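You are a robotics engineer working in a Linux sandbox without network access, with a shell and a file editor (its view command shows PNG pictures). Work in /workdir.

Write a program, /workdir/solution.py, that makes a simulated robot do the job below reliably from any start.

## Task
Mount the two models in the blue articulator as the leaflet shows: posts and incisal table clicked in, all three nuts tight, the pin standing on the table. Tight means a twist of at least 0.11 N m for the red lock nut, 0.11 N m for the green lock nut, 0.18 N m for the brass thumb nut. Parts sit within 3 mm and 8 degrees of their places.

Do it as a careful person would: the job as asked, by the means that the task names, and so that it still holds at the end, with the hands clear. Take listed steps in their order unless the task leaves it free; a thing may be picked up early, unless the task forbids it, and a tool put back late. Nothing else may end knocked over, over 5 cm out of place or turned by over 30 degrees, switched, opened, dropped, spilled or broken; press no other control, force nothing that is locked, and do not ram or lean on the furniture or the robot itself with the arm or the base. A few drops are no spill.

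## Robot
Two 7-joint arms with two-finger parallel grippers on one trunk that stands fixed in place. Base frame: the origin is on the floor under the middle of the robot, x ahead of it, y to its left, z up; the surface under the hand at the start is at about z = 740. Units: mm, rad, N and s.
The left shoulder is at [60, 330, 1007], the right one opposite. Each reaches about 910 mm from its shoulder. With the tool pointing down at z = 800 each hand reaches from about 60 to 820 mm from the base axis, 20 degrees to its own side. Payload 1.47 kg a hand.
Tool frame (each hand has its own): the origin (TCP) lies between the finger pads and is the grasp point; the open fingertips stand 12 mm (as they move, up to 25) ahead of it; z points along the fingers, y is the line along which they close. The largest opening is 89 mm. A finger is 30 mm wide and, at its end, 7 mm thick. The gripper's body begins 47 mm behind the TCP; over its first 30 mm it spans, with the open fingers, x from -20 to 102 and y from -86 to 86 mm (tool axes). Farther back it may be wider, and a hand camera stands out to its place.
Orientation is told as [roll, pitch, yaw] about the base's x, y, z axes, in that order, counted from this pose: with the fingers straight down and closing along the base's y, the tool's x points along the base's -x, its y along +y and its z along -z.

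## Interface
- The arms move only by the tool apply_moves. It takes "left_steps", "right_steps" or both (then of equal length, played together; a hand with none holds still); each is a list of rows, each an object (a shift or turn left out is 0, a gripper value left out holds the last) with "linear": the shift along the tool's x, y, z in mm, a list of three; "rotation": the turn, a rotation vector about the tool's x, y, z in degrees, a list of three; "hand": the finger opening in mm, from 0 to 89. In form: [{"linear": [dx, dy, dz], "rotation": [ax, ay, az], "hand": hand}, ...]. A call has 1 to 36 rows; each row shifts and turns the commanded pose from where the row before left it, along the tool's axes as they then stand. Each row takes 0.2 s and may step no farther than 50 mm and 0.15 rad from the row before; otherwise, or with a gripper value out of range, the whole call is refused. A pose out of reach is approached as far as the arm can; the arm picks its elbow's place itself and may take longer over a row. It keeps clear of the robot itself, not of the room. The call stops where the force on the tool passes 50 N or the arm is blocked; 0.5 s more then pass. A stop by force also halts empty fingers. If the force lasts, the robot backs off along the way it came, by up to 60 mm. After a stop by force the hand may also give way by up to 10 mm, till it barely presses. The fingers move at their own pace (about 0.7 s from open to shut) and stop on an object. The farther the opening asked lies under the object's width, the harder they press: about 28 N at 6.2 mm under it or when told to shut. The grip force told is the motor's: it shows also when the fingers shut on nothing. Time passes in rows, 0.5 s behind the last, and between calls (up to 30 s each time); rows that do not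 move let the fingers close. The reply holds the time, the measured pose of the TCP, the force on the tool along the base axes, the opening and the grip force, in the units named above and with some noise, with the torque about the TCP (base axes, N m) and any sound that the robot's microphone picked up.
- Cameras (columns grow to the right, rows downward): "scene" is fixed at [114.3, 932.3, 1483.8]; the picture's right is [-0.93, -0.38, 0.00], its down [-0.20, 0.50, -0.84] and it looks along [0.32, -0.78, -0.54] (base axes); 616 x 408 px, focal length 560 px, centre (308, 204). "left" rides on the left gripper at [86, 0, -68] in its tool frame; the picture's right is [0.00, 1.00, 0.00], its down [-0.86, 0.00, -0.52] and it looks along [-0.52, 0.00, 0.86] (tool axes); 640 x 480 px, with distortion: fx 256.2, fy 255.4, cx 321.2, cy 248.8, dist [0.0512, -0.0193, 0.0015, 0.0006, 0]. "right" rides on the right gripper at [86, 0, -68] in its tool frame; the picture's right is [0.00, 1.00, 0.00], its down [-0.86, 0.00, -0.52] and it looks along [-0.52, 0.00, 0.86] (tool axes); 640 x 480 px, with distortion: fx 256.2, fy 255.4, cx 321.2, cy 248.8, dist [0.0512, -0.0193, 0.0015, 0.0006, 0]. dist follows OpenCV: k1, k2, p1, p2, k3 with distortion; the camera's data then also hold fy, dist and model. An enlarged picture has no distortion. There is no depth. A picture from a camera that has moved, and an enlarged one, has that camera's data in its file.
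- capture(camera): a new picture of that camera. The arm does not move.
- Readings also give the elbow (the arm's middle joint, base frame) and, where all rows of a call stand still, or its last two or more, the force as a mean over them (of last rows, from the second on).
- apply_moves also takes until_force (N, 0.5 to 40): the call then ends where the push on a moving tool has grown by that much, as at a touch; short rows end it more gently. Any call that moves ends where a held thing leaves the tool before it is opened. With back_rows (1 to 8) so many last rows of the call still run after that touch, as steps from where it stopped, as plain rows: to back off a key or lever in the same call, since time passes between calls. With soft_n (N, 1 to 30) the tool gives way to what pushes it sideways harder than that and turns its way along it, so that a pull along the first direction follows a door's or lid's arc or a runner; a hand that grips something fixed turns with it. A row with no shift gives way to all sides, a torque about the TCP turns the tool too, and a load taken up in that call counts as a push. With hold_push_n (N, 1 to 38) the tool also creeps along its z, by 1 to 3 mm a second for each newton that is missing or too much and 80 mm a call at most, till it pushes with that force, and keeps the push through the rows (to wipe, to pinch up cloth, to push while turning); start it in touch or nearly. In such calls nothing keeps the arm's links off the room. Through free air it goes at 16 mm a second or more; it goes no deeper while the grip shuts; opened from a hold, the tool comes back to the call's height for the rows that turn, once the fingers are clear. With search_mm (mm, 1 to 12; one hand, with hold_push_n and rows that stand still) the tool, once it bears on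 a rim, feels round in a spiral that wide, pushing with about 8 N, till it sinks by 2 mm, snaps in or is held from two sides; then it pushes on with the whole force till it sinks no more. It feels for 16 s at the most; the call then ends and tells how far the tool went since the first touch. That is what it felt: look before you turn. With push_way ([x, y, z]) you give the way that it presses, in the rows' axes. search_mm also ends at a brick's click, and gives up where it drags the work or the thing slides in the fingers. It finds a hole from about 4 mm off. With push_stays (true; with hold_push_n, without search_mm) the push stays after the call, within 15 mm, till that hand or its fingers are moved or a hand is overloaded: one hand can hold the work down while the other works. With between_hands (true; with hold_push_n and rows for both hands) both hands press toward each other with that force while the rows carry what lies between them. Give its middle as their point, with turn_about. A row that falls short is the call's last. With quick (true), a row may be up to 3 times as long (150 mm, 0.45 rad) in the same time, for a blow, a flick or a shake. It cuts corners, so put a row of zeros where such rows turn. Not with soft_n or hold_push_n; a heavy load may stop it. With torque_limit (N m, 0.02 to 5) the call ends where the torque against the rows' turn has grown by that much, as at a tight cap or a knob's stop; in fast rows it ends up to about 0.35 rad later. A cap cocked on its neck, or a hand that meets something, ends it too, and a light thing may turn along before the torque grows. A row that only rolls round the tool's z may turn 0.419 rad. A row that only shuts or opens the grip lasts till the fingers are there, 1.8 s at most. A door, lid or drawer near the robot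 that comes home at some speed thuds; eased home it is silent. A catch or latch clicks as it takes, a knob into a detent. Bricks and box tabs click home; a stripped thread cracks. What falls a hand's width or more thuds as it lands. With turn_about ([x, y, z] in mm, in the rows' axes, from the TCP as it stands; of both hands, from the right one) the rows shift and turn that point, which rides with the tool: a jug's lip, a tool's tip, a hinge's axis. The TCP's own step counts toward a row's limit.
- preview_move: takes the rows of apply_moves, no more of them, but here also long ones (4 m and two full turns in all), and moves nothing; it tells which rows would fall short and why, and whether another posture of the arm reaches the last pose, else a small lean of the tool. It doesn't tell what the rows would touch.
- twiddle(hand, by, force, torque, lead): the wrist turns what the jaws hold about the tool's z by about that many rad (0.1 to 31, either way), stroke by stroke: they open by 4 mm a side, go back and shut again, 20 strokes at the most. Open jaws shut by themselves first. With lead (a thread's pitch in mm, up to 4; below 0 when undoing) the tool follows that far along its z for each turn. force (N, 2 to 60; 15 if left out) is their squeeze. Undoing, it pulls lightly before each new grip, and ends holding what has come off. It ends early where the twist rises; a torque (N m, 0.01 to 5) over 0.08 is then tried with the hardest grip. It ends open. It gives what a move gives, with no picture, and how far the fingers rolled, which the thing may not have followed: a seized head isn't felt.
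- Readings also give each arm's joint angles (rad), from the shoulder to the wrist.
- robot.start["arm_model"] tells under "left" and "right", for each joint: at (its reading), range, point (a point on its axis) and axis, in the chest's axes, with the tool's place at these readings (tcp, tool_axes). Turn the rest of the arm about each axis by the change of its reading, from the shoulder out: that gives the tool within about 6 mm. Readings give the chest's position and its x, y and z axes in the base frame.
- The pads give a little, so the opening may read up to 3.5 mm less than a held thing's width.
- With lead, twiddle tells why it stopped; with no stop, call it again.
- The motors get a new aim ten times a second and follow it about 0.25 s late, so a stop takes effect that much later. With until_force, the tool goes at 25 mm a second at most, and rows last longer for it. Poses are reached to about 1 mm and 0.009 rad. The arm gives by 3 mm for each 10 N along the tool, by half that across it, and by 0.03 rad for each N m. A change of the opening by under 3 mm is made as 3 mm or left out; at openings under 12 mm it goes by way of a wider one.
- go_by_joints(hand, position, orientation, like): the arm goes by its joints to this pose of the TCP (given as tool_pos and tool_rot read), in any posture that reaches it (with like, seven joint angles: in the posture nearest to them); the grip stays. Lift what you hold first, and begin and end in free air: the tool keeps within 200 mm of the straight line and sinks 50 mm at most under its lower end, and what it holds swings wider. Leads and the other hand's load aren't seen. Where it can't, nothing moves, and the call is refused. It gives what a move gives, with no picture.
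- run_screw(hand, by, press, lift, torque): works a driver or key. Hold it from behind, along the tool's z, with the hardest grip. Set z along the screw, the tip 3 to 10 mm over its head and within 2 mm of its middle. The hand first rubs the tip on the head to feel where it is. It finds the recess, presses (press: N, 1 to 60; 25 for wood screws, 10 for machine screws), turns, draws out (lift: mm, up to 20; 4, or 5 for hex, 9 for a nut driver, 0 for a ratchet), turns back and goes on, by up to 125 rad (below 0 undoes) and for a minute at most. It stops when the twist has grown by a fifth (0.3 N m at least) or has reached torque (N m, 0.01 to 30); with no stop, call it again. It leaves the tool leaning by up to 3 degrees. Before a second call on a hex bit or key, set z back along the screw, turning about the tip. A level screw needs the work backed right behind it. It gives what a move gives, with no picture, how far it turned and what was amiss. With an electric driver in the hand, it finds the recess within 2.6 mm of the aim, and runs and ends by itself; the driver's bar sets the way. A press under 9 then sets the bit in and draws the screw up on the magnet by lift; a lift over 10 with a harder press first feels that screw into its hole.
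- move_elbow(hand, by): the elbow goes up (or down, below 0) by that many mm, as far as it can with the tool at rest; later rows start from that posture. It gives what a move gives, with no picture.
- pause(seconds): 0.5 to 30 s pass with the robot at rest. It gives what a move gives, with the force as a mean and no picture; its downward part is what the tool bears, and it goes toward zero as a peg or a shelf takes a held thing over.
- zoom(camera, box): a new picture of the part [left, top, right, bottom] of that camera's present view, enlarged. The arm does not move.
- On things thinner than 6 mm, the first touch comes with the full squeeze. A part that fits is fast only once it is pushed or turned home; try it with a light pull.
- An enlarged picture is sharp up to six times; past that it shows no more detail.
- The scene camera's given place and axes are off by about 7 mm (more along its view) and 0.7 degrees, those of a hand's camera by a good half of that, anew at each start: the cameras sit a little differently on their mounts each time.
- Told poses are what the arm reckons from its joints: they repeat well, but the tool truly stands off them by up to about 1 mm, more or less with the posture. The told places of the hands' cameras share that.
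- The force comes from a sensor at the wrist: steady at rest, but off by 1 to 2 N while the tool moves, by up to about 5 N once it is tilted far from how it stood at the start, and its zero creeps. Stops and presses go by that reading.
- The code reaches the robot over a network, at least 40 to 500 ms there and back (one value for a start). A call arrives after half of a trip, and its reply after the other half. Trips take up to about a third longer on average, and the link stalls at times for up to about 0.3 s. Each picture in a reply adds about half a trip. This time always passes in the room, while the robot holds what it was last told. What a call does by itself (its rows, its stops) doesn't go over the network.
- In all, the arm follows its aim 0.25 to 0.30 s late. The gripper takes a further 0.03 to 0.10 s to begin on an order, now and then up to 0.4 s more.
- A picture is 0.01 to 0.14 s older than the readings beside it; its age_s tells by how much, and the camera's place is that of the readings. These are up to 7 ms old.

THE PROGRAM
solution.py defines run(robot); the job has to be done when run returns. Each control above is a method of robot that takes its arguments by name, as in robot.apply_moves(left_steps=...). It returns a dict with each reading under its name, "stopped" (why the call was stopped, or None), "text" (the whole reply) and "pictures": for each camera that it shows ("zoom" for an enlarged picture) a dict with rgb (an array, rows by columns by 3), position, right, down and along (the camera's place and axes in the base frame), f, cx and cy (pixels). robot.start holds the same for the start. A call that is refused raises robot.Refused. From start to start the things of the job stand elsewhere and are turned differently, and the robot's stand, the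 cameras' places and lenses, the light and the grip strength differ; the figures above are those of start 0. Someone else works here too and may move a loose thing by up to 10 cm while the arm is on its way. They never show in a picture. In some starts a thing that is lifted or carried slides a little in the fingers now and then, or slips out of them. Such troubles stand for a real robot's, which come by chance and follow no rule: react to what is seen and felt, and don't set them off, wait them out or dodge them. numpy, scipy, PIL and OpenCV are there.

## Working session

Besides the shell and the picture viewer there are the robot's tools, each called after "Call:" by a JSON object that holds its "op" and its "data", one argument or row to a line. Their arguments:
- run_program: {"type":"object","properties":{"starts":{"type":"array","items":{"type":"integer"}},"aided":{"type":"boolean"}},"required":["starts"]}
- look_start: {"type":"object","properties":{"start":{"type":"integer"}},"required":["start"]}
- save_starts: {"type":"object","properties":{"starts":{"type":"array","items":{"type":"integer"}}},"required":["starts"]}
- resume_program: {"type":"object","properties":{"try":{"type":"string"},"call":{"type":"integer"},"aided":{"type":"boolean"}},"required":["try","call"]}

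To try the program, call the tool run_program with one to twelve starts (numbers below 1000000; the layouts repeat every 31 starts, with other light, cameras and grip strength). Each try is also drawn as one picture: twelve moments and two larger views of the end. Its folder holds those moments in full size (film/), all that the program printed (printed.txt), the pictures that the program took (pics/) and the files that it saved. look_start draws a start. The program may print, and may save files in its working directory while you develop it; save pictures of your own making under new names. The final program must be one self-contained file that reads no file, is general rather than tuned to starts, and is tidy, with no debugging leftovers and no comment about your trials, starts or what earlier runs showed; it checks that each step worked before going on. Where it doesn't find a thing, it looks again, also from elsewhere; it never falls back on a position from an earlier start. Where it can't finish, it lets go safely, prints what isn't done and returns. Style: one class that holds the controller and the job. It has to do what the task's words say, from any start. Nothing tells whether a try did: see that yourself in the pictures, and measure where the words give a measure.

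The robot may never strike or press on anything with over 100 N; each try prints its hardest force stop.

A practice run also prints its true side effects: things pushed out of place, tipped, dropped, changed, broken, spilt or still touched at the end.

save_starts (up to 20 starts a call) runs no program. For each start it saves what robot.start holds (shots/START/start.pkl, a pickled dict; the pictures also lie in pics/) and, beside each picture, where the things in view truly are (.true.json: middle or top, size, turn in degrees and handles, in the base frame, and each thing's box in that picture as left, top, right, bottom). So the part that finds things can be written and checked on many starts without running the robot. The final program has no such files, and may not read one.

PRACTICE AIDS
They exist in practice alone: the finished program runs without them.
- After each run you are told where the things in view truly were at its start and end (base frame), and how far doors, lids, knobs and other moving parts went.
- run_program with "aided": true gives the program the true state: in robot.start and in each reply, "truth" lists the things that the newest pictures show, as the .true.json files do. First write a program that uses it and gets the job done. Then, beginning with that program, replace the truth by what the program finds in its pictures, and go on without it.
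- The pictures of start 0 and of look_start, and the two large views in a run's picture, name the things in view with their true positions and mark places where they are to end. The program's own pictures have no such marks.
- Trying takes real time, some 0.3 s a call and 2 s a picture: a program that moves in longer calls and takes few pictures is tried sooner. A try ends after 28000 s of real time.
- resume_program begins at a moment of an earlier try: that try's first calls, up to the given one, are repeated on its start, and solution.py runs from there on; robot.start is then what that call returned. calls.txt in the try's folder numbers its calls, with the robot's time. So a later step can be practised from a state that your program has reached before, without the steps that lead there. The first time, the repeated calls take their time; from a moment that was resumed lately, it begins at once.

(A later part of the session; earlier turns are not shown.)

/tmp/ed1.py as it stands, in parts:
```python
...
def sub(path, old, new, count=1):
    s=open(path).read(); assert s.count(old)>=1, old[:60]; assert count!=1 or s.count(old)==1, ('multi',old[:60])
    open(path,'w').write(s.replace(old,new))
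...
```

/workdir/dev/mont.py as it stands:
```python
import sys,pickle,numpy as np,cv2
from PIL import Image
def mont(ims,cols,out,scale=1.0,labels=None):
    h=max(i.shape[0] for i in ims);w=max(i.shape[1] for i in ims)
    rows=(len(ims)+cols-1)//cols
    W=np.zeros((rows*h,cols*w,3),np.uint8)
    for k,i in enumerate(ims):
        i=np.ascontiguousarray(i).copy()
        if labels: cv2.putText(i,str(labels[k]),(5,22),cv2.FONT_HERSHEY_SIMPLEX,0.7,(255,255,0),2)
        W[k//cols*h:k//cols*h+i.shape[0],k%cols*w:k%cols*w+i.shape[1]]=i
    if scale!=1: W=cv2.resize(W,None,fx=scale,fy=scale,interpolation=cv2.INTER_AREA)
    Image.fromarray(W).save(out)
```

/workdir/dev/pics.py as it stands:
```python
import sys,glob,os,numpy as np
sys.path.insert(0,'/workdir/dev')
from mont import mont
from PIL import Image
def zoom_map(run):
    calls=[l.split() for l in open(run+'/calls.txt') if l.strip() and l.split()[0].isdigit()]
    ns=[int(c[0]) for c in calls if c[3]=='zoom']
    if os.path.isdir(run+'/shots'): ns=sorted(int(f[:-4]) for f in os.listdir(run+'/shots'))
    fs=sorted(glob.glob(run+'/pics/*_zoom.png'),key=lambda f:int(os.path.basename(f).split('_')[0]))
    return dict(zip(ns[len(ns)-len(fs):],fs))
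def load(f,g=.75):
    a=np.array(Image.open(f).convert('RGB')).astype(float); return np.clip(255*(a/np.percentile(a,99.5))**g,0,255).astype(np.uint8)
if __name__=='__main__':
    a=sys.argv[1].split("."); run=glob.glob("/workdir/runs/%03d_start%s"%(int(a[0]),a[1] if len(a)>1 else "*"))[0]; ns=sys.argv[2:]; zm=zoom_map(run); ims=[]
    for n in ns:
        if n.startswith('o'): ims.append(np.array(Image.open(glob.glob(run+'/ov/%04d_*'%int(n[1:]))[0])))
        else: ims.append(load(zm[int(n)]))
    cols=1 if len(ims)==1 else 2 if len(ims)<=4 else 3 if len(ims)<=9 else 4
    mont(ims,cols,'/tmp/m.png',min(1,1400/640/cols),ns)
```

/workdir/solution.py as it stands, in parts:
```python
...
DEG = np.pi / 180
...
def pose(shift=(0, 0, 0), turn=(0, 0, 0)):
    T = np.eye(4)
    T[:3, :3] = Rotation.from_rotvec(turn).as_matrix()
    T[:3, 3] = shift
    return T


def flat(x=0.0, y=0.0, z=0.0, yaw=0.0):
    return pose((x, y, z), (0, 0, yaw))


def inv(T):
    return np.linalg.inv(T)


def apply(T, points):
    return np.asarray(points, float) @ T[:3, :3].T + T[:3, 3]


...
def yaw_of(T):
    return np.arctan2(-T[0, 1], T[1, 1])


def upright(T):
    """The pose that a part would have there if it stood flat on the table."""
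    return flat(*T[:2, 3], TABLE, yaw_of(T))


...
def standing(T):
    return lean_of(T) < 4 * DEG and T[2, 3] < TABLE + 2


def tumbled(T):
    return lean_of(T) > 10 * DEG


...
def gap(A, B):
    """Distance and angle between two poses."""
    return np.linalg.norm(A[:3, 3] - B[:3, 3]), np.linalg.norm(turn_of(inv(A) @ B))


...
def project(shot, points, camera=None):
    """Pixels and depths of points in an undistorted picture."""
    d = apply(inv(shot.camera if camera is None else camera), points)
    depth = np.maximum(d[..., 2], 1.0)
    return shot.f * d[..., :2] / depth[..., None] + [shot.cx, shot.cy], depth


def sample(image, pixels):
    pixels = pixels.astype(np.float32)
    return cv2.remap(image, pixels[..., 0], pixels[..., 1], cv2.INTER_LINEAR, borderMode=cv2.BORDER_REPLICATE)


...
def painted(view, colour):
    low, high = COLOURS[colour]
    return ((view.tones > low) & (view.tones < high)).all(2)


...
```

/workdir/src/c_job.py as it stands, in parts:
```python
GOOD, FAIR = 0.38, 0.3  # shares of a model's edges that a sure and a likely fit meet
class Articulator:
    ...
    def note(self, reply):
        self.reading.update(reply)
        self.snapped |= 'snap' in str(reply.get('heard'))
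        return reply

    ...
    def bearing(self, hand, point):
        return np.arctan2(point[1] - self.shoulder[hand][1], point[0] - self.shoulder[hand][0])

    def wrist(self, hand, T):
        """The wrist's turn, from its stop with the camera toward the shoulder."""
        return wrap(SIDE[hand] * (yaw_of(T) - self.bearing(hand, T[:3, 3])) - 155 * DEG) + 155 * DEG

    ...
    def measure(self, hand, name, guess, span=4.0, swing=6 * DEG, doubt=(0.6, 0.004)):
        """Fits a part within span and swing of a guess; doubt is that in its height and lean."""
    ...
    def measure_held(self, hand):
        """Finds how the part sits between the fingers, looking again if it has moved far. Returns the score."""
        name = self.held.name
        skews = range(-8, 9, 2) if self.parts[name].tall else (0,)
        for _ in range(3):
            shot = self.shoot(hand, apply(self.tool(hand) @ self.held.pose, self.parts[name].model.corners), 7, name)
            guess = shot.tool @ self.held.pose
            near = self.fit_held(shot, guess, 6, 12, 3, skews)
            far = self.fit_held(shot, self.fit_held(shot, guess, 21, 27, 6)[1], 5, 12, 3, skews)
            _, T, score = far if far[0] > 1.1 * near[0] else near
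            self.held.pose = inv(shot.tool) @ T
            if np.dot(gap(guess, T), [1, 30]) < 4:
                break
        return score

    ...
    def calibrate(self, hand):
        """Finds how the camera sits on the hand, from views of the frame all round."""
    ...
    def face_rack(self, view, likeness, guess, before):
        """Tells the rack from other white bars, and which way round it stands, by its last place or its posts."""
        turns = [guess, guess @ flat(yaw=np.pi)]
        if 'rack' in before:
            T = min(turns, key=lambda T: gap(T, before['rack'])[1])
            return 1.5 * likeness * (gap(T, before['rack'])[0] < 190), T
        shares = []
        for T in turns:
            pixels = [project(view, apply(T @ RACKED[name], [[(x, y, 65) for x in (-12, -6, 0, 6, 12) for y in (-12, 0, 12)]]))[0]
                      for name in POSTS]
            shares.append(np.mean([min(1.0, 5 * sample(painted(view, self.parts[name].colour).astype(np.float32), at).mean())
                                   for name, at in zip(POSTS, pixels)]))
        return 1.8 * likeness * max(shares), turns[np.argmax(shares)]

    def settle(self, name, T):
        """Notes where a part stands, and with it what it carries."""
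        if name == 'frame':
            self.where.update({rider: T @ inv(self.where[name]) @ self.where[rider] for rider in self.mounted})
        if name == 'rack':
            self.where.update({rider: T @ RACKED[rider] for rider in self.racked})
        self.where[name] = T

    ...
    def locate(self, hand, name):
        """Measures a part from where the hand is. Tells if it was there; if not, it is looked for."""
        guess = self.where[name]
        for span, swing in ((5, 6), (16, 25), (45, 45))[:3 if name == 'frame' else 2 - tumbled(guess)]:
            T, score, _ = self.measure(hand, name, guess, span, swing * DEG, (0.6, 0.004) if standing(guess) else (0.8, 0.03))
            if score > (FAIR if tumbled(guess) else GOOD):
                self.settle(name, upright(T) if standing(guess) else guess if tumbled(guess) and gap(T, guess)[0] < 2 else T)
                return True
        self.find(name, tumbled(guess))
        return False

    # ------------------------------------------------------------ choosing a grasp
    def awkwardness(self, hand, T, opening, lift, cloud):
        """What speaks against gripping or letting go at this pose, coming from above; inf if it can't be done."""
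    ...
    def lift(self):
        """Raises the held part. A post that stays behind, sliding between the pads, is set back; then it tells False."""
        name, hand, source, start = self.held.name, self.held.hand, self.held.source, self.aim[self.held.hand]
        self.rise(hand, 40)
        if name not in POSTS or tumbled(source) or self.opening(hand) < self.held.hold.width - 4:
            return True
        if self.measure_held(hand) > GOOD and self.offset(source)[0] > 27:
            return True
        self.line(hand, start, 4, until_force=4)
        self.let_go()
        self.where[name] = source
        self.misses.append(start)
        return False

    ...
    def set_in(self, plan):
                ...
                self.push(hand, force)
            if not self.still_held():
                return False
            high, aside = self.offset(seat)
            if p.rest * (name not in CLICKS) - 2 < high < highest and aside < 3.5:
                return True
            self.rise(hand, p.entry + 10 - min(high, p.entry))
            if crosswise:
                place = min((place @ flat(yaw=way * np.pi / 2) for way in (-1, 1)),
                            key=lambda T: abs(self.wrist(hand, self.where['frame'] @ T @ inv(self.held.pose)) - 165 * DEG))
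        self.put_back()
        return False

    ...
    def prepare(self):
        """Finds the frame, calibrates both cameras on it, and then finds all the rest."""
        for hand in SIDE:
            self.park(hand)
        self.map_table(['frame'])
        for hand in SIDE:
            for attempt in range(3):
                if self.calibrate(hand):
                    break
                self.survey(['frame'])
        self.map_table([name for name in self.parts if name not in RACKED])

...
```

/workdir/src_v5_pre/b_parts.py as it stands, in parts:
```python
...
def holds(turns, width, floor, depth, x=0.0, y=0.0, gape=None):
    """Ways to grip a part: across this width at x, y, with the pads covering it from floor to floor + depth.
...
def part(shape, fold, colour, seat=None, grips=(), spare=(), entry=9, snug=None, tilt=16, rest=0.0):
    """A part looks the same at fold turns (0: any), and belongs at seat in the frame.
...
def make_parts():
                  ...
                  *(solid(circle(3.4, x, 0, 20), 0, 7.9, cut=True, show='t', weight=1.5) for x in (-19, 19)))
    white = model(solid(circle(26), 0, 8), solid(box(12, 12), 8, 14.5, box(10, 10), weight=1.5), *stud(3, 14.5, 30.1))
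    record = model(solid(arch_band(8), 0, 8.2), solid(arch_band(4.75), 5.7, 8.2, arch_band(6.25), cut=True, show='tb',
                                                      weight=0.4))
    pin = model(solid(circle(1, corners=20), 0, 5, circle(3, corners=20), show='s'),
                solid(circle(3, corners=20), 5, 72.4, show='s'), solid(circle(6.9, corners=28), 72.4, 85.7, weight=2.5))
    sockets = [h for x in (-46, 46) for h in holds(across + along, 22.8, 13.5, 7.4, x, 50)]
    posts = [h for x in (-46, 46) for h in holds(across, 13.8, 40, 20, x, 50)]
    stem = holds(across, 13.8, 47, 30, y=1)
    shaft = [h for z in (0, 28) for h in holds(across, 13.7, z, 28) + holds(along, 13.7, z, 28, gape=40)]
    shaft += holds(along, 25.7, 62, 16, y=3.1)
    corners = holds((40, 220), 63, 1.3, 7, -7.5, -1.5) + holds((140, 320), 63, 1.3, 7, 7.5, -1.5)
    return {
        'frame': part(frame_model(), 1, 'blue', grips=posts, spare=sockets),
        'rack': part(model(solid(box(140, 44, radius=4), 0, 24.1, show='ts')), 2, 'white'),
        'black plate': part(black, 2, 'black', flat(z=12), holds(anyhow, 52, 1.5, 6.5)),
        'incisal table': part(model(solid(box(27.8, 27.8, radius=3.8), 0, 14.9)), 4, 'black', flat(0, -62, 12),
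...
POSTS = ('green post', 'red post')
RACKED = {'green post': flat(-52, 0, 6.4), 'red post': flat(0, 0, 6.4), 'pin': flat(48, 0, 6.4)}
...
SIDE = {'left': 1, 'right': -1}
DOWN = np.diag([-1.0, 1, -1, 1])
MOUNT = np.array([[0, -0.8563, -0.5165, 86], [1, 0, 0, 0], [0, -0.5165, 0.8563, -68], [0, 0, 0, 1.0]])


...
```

Call:
{"op": "resume_program", "data": {
  "try": "038_start107",
  "call": 278,
  "aided": true
}}

```text
start 107: the program ran to its end; ended at 681 s after 116 calls; force stops 0; side effects: none; picture: runs/039_start107/film.png
truly, at the start (base frame, mm): articulator frame middle [662.0, -14.0, 750.0], turned -94.0 degrees; incisal pin middle [697.0, 188.0, 789.0], turned -99.0 degrees; black mounting plate middle [559.0, 142.0, 746.0], turned 49.0 degrees; white mounting plate middle [495.0, -131.0, 755.0], turned -9.0 degrees; yellow lower model middle [439.0, 78.0, 752.0], turned -86.0 degrees; purple bite record middle [466.0, -241.0, 744.0], turned 81.0 degrees; green upper model middle [660.0, 107.0, 754.0], turned -98.0 degrees; upper arm middle [636.0, -259.0, 748.0], turned 129.0 degrees; red post middle [707.0, 233.0, 793.0], turned -99.0 degrees; red lock nut middle [525.0, -14.0, 747.0], turned -7.0 degrees; green post middle [714.0, 285.0, 793.0], turned -99.0 degrees; green lock nut middle [801.0, -234.0, 747.0], turned -142.0 degrees; incisal table middle [823.0, -115.0, 747.0], turned -106.0 degrees; brass thumb nut middle [635.0, -129.0, 747.0], turned -111.0 degrees; premolar die middle [619.0, -384.0, 763.0], turned -90.0 degrees; three-tooth segment middle [620.0, -418.0, 765.0], turned -90.0 degrees
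truly, at the end (base frame, mm): articulator frame middle [616.0, -35.0, 750.0], turned -73.0 degrees; incisal pin middle [697.0, 188.0, 789.0], turned -98.0 degrees; black mounting plate middle [623.0, -33.0, 758.0], turned -73.0 degrees; white mounting plate middle [623.0, -33.0, 824.0], turned -73.0 degrees; yellow lower model middle [622.0, -34.0, 772.0], turned -73.0 degrees; purple bite record middle [619.0, -34.0, 784.0], turned -73.0 degrees; green upper model middle [622.0, -33.0, 800.0], turned -74.0 degrees; upper arm middle [636.0, -259.0, 748.0], turned 129.0 degrees; red post middle [660.0, 26.0, 791.0], turned -73.0 degrees; red lock nut middle [525.0, -14.0, 747.0], turned -7.0 degrees; green post middle [686.0, -62.0, 791.0], turned -74.0 degrees; green lock nut middle [801.0, -234.0, 747.0], turned -142.0 degrees; brass thumb nut middle [635.0, -129.0, 747.0], turned -111.0 degrees; post rack middle [703.0, 234.0, 752.0], turned -98.0 degrees; left incisor segment middle [620.0, -486.0, 765.0], turned -90.0 degrees; bridge die middle [619.0, -452.0, 763.0], turned -90.0 degrees
t=680.5 real=227 calls=394; #289 held green post 0.34 2mm 2deg
```

```bash
cd /workdir; export OMP_NUM_THREADS=1; cut -c1-200 runs/039_start107/log.txt | head -30; python3 dev/pics.py 39.107 o289 $(grep -m2 " held green post" runs/039_start107/log.txt | grep -v '!!' | tail -1 | sed 's/.*#\([0-9]*\) .*/o\1/') $(grep "  #.* held " runs/039_start107/log.txt | sed 's/.*#\([0-9]*\) .*/o\1/' | sed -n '2,3p')
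```

```text
==== green post: call 278 t=484.5
PICK green post left lean 16 hand lean 16 turn 270 cost 33
  #282 measure green post 0.77 [710.9 284.6 746.7] rpy[  0.2  -0.2 -98.2] d=[-0.5  1.4  0.3] err[-0.1 -0.7  0.7] 1
!! held green post 0.34 2mm 2deg
  #289 held green post 0.34 change [-1.6 -0.7  0.2] rpy[-0.7  1.8 -1.4] w=14.0 err[-1.9  0.3 30.8] -1 tilt 2
   #290 t=508.8 l  until_force=4 [708.5, 285.3, 847.0] F [0.4, -0.3, 0.6] w 14.0 | stopped in row 5 (left hand): TOUCH; 
==== green post: call 294 t=515.1
PICK green post left lean 32 hand lean 32 turn 270 cost 57
  #296 measure green post 0.82 [710.7 284.6 746.8] rpy[  0.4   0.  -97.5] d=[-0.  -0.2  0.1] err[-0.5  0.2  0.8] 0
  #302 held green post 0.75 change [ 0.1 -0.9 -0. ] rpy[-0.6 -0.4 -0.3] w=14.0 err[-1.3  0.5  0.7] -0
  offset [ 0.1 -0.9 39.9] rpy[-0.6 -0.3 -0.5] F[ 0.2 -0.5  0.4] bias -0.3
  #304 held green post 0.67 change [-0.1 -0.  -0.1] rpy[-0.   0.1 -0. ] w=14.0 err[-1.1  0.   1.3] -0
  #305 measure frame 0.75 [621.9 -34.7 740.1] rpy[  0.2  -0.2 -73.5] d=[ 0.8 -0.8  0.1] err[-0.4 -1.5  0.6] 1
  approach 0.1,1.0 -0.5,0.3 -0.5,0.1 -0.4,0.1 -0.5,0.4 0.7,-0.1 -0.1,0.2
   #313 t=544.1 l  until_force=5 [679.2, -65.9, 817.6] F [0.5, -0.7, 1.3] w 14.0 | stopped in row 17 (left hand): TOUCH; 
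  touch [-0.  -0.1  2.6] 0.1
  offset [0.1 0.  2.6] rpy[0.1 0.  0.1] F[ 0.5 -0.7  1.3] bias 0.6
   #314 t=546.8 l  hold_push_n=8.6 soft_n=1 [679.4, -65.7, 817.5] F [0.0, -0.2, 7.8] w 14.0 | 
  offset [0.1 0.1 2.5] rpy[-0.  -0.1 -0.2] F[ 0.  -0.2  7.8] bias 0.6
  approach 0.3,0.6 0.5,0.3 0.0,0.4 -0.1,-0.4 0.0,-0.4 0.0,-0.4 -0.4,-0.2 -0.5,-0.1
   #332 t=580.0 r  until_force=5 [682.7, -64.7, 852.0] F [-0.3, -0.4, 0.5] w 7.6 | stopped in row 11 (right hand): TOUCH; 
  touch [-0.2 -0.1  1.4] 0.3
  top felt green post [-0.2  0.  -1.4] rpy[ 0.1 -0.3 -0.1]
   #333 t=582.7 r  hold_push_n=12.0 soft_n=2 [684.9, -63.3, 851.7] F [-1.9, -0.7, 12.8] w 7.6 | 
   #334 t=585.4 r  hold_push_n=22.0 soft_n=2 [684.4, -63.1, 851.4] F [-2.0, -1.3, 22.4] w 7.6 | 
   #335 t=588.0 r  hold_push_n=31.0 soft_n=2 [682.9, -64.4, 850.4] F [-1.3, -0.9, 30.6] w 8.1 | heard: snap
   #336 t=590.6 r  hold_push_n=1.0 soft_n=2 [678.3, -66.4, 851.2] F [1.1, 0.9, 2.0] w 7.6 | 
  #340 measure frame 0.77 [622.7 -33.6 739.8] rpy[  0.1  -0.  -74.1] d=[-0.9  1.2 -0.2] err[ 0.4 -0.3  0.3] -0
  #341 measure frame 0.79 [622.7 -33.6 739.9] rpy[  0.   -0.1 -74.1] d=[ 0.   0.  -0.1] err[ 0.5 -0.4  0.4] -0
  #342 measure green post 0.81 [683.8 -64.4 744.6] rpy[  0.2  -0.2 -74.2] d=[0.4 0.3 0.6] err[ 0.6 -0.5  0.6] -0
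```

View /tmp/m.png

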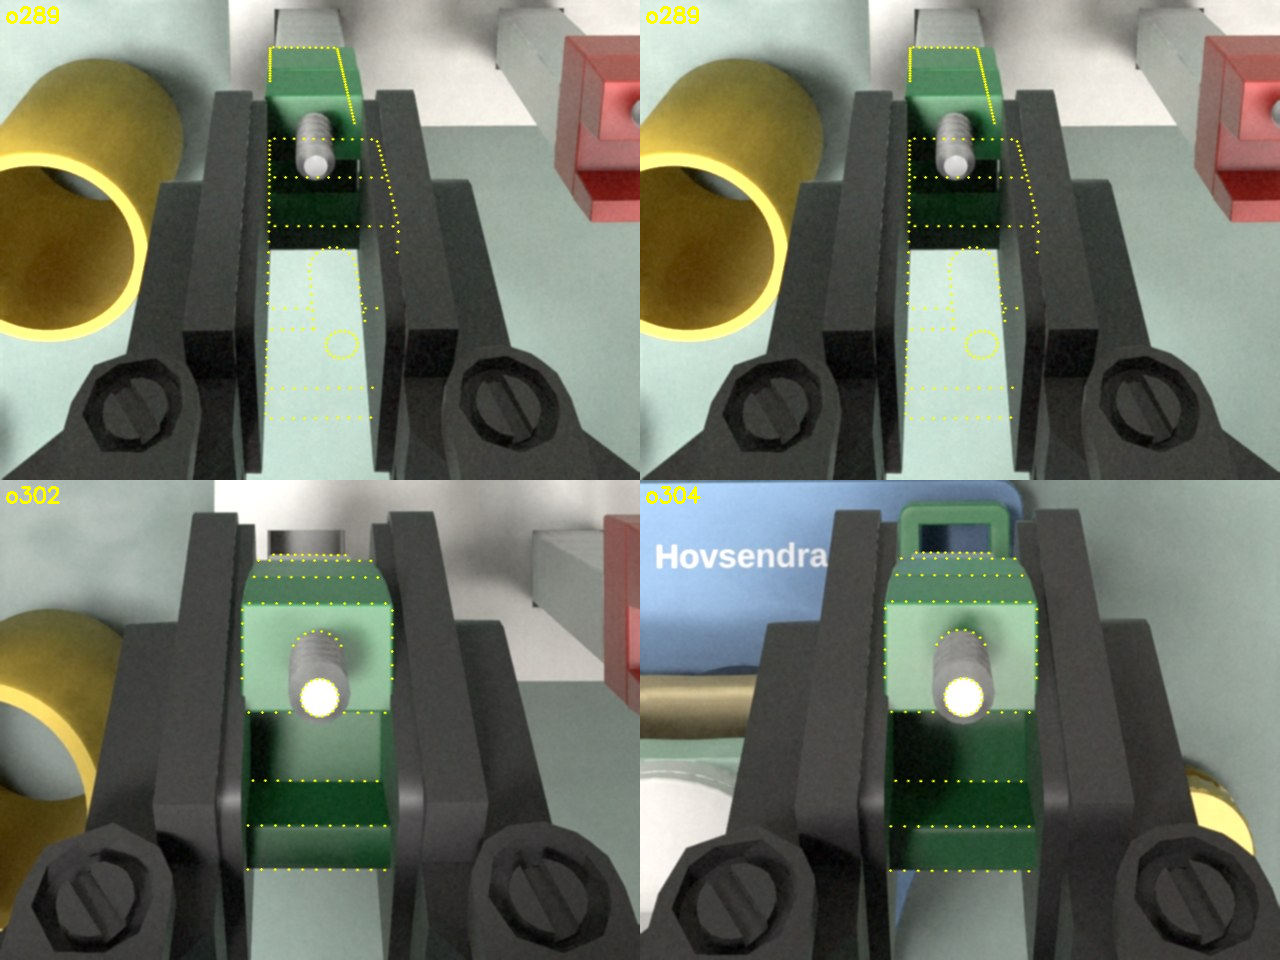

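```bash
cd /workdir; ./build.sh; awk 'length>122{print FILENAME":"FNR": "length": "$0}' src/a_geo.py src/b_parts.py src/c_job.py; python3 -m pyflakes solution.py 2>&1 | head; wc solution.py; grep -n "open(\|pickle\|truth\|print(" solution.py
```

```text
src/b_parts.py:122: 126:         'green nut': part(lock_nut, 0, 'green', flat(46, 60.2, 85.8), holds(anyhow, 24.8, 4, 10), entry=18, tilt=0, rest=4.7),
src/b_parts.py:123: 123:         'red nut': part(lock_nut, 0, 'red', flat(-46, 60.2, 85.8), holds(anyhow, 24.8, 4, 10), entry=18, tilt=0, rest=4.7),
src/b_parts.py:230: 123:     for angle in [0] * bool(stands) + [way * a for a in ((60, 75, 90) if p.tall else range(8, 181, 8)) for way in (-1, 1)]:
src/c_job.py:127: 123:         yaws = [self.bearing(hand, T[:3, 3]) + SIDE[hand] * w for T, w in ((start, first), (goal, self.wrist(hand, goal)))]
src/c_job.py:193: 125:                 self.note(self.robot.go_by_joints(hand=hand, position=rest[:3, 3].tolist(), orientation=[0, 0, yaw_of(rest)],
src/c_job.py:358: 130:             pixels = [project(view, apply(T @ RACKED[name], [[(x, y, 65) for x in (-12, -6, 0, 6, 12) for y in (-12, 0, 12)]]))[0]
src/c_job.py:360: 125:             shares.append(np.mean([min(1.0, 5 * sample(painted(view, self.parts[name].colour).astype(np.float32), at).mean())
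src/c_job.py:421: 126:             T, score, _ = self.measure(hand, name, guess, span, swing * DEG, (0.6, 0.004) if standing(guess) else (0.8, 0.03))
src/c_job.py:423: 125:                 self.settle(name, upright(T) if standing(guess) else guess if tumbled(guess) and gap(T, guess)[0] < 2 else T)
src/c_job.py:456: 123:         """The handiest hand, and of the ways a hold and grasp, for taking a part from its source to one of the targets."""
src/c_job.py:459: 125:         near = [cloud[np.linalg.norm(cloud[:, :2] - T[:2, 3], axis=1) < 340] for cloud, T in zip(clouds, [source] + targets)]
src/c_job.py:470: 128:                     best = SimpleNamespace(cost=limit, name=name, hand=hand, hold=hold, grasp=G, opening=opening, target=target)
src/c_job.py:535: 124:                 if cost + sum(self.awkwardness(hand, pose(t * shift) @ T, 0, 40, others) for t in (0.33, 0.67, 1)) < np.inf:
src/c_job.py:708: 132:                 blockers = [name for name, tree in trees.items() if tree.query(swept[:, :2], distance_upper_bound=14)[0].min() < 14]
src/c_job.py:792: 123:                             key=lambda T: abs(self.wrist(hand, self.where['frame'] @ T @ inv(self.held.pose)) - 165 * DEG))
src/c_job.py:800: 129:         hand, goal = min(product(SIDE, poses), key=lambda way: self.awkwardness(*way, 8, 30, cloud) + 5 * (way[0] in self.parked)
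python3.13: No module named pyflakes
 1668 11011 88528 solution.py
1657:            print('All parts are mounted.')
1659:            print(f'Stopped: {trouble}. Not done:', ', '.join(name for name in ORDER if name not in self.mounted))
```

```bash
cd /workdir; export OMP_NUM_THREADS=1; cat > /tmp/e43.py <<'E'
exec(open('/tmp/ed1.py').read())
P='/workdir/src/c_job.py'; B='/workdir/src/b_parts.py'
sub(B,"""holds(anyhow, 24.8, 4, 10), entry=18, tilt=0, rest=4.7),
        'red nut': part(lock_nut, 0, 'red', flat(-46, 60.2, 85.8), holds(anyhow, 24.8, 4, 10), entry=18, tilt=0, rest=4.7),""",
"""knurl, entry=18, tilt=0, rest=4.7),
        'red nut': part(lock_nut, 0, 'red', flat(-46, 60.2, 85.8), knurl, entry=18, tilt=0, rest=4.7),""")
sub(B,"    stem = holds(across, 13.8, 47, 30, y=1)","    stem, knurl = holds(across, 13.8, 47, 30, y=1), holds(anyhow, 24.8, 4, 10)")
sub(B,"""    for angle in [0] * bool(stands) + [way * a for a in ((60, 75, 90) if p.tall else range(8, 181, 8)) for way in (-1, 1)]:""",
"""    tips = (60, 75, 90) if p.tall else range(8, 181, 8)
    for angle in [0] * bool(stands) + [way * tip for tip in tips for way in (-1, 1)]:""")
sub(P,"""        yaws = [self.bearing(hand, T[:3, 3]) + SIDE[hand] * w for T, w in ((start, first), (goal, self.wrist(hand, goal)))]""",
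"""        yaws = [self.bearing(hand, T[:3, 3]) + SIDE[hand] * turn
                for T, turn in ((start, first), (goal, self.wrist(hand, goal)))]""")
sub(P,"""                self.note(self.robot.go_by_joints(hand=hand, position=rest[:3, 3].tolist(), orientation=[0, 0, yaw_of(rest)],
                                                  like=[-0.45, -0.1, 0, 2.1, 0, 1.15, -1.5]))""",
"""                self.note(self.robot.go_by_joints(hand=hand, position=rest[:3, 3].tolist(),
                                                  orientation=[0, 0, yaw_of(rest)], like=PLAIN_POSTURE))""")
sub(B,"DOWN = np.diag([-1.0, 1, -1, 1])\n","DOWN = np.diag([-1.0, 1, -1, 1])\nPLAIN_POSTURE = [-0.45, -0.1, 0, 2.1, 0, 1.15, -1.5]\n")
sub(P,"""        shares = []
        for T in turns:
            pixels = [project(view, apply(T @ RACKED[name], [[(x, y, 65) for x in (-12, -6, 0, 6, 12) for y in (-12, 0, 12)]]))[0]
                      for name in POSTS]
            shares.append(np.mean([min(1.0, 5 * sample(painted(view, self.parts[name].colour).astype(np.float32), at).mean())
                                   for name, at in zip(POSTS, pixels)]))
""","""        head = [[(x, y, 65) for x in (-12, -6, 0, 6, 12) for y in (-12, 0, 12)]]
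        masks = {name: painted(view, self.parts[name].colour).astype(np.float32) for name in POSTS}
        shares = [np.mean([min(1.0, 5 * sample(mask, project(view, apply(T @ RACKED[name], head))[0]).mean())
                           for name, mask in masks.items()]) for T in turns]
""")
sub(P,"""        guess = self.where[name]
        for span, swing in ((5, 6), (16, 25), (45, 45))[:3 if name == 'frame' else 2 - tumbled(guess)]:
            T, score, _ = self.measure(hand, name, guess, span, swing * DEG, (0.6, 0.004) if standing(guess) else (0.8, 0.03))
            if score > (FAIR if tumbled(guess) else GOOD):
                self.settle(name, upright(T) if standing(guess) else guess if tumbled(guess) and gap(T, guess)[0] < 2 else T)
                return True
""","""        guess = self.where[name]
        doubt = (0.6, 0.004) if standing(guess) else (0.8, 0.03)
        for span, swing in ((5, 6), (16, 25), (45, 45))[:3 if name == 'frame' else 2 - tumbled(guess)]:
            T, score, _ = self.measure(hand, name, guess, span, swing * DEG, doubt)
            if score > (FAIR if tumbled(guess) else GOOD):
                if not tumbled(guess) or gap(T, guess)[0] >= 2:
                    self.settle(name, upright(T) if standing(guess) else T)
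                return True
""")
sub(P,'''"""The handiest hand, and of the ways a hold and grasp, for taking a part from its source to one of the targets."""''',
'''"""The handiest hand, and of the ways a hold and grasp, to take a part from its source to a target."""''')
sub(P,"""        near = [cloud[np.linalg.norm(cloud[:, :2] - T[:2, 3], axis=1) < 340] for cloud, T in zip(clouds, [source] + targets)]""",
"""        near = [cloud[np.linalg.norm(cloud[:, :2] - T[:2, 3], axis=1) < 340]
                for cloud, T in zip(clouds, [source] + targets)]""")
sub(P,"""                    best = SimpleNamespace(cost=limit, name=name, hand=hand, hold=hold, grasp=G, opening=opening, target=target)""",
"""                    best = SimpleNamespace(cost=limit, name=name, hand=hand, hold=hold, grasp=G, opening=opening,
                                           target=target)""")
sub(P,"""                if cost + sum(self.awkwardness(hand, pose(t * shift) @ T, 0, 40, others) for t in (0.33, 0.67, 1)) < np.inf:""",
"""                cost += sum(self.awkwardness(hand, pose(t * shift) @ T, 0, 40, others) for t in (0.33, 0.67, 1))
                if cost < np.inf:""")
sub(P,"""                blockers = [name for name, tree in trees.items() if tree.query(swept[:, :2], distance_upper_bound=14)[0].min() < 14]""",
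"""                blockers = [name for name, tree in trees.items()
                            if tree.query(swept[:, :2], distance_upper_bound=14)[0].min() < 14]""")
sub(P,"""                place = min((place @ flat(yaw=way * np.pi / 2) for way in (-1, 1)),
                            key=lambda T: abs(self.wrist(hand, self.where['frame'] @ T @ inv(self.held.pose)) - 165 * DEG))""",
"""                place = min((place @ flat(yaw=way * np.pi / 2) for way in (-1, 1)), key=lambda T: abs(
                    self.wrist(hand, self.where['frame'] @ T @ inv(self.held.pose)) - 165 * DEG))""")
sub(P,"""        hand, goal = min(product(SIDE, poses), key=lambda way: self.awkwardness(*way, 8, 30, cloud) + 5 * (way[0] in self.parked)
                         + gap(self.aim[way[0]], way[1])[1])""",
"""        hand, goal = min(product(SIDE, poses), key=lambda way: self.awkwardness(*way, 8, 30, cloud)
                         + 5 * (way[0] in self.parked) + gap(self.aim[way[0]], way[1])[1])""")
sub(P,'''"""Raises the held part. A post that stays behind, sliding between the pads, is set back; then it tells False."""''',
'''"""Raises the held part and tells if it came along. A post that slides between the pads is set back."""''')
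sub(P,"            for attempt in range(3):\n                if self.calibrate(hand):","            for _ in range(3):\n                if self.calibrate(hand):")
E
python3 /tmp/e43.py; ./build.sh; awk 'length>122{print FNR": "length}' solution.py; python3 - <<'E'
import ast,builtins
src=open('/workdir/solution.py').read(); t=ast.parse(src)
names={n.id for n in ast.walk(t) if isinstance(n,ast.Name) and isinstance(n.ctx,ast.Load)}
attrs={n.attr for n in ast.walk(t) if isinstance(n,ast.Attribute)}
defs={n.name for n in ast.walk(t) if isinstance(n,(ast.FunctionDef,ast.ClassDef))}
stores={n.id for n in ast.walk(t) if isinstance(n,ast.Name) and isinstance(n.ctx,ast.Store)}|{a.arg for n in ast.walk(t) if isinstance(n,ast.arguments) for a in n.args+n.kwonlyargs+[x for x in (n.vararg,n.kwarg) if x]}
imports={(a.asname or a.name) for n in ast.walk(t) if isinstance(n,(ast.Import,ast.ImportFrom)) for a in n.names}
print('unused',(defs|imports|stores)-names-attrs); print('undefined',names-defs-stores-imports-set(dir(builtins)))
E
rm -rf src_v5_pre src_v5; cp -r src src_v5; cp solution.py solution_v5.py
```

```text
unused {'_', '__init__'}
undefined {'trouble'}
```

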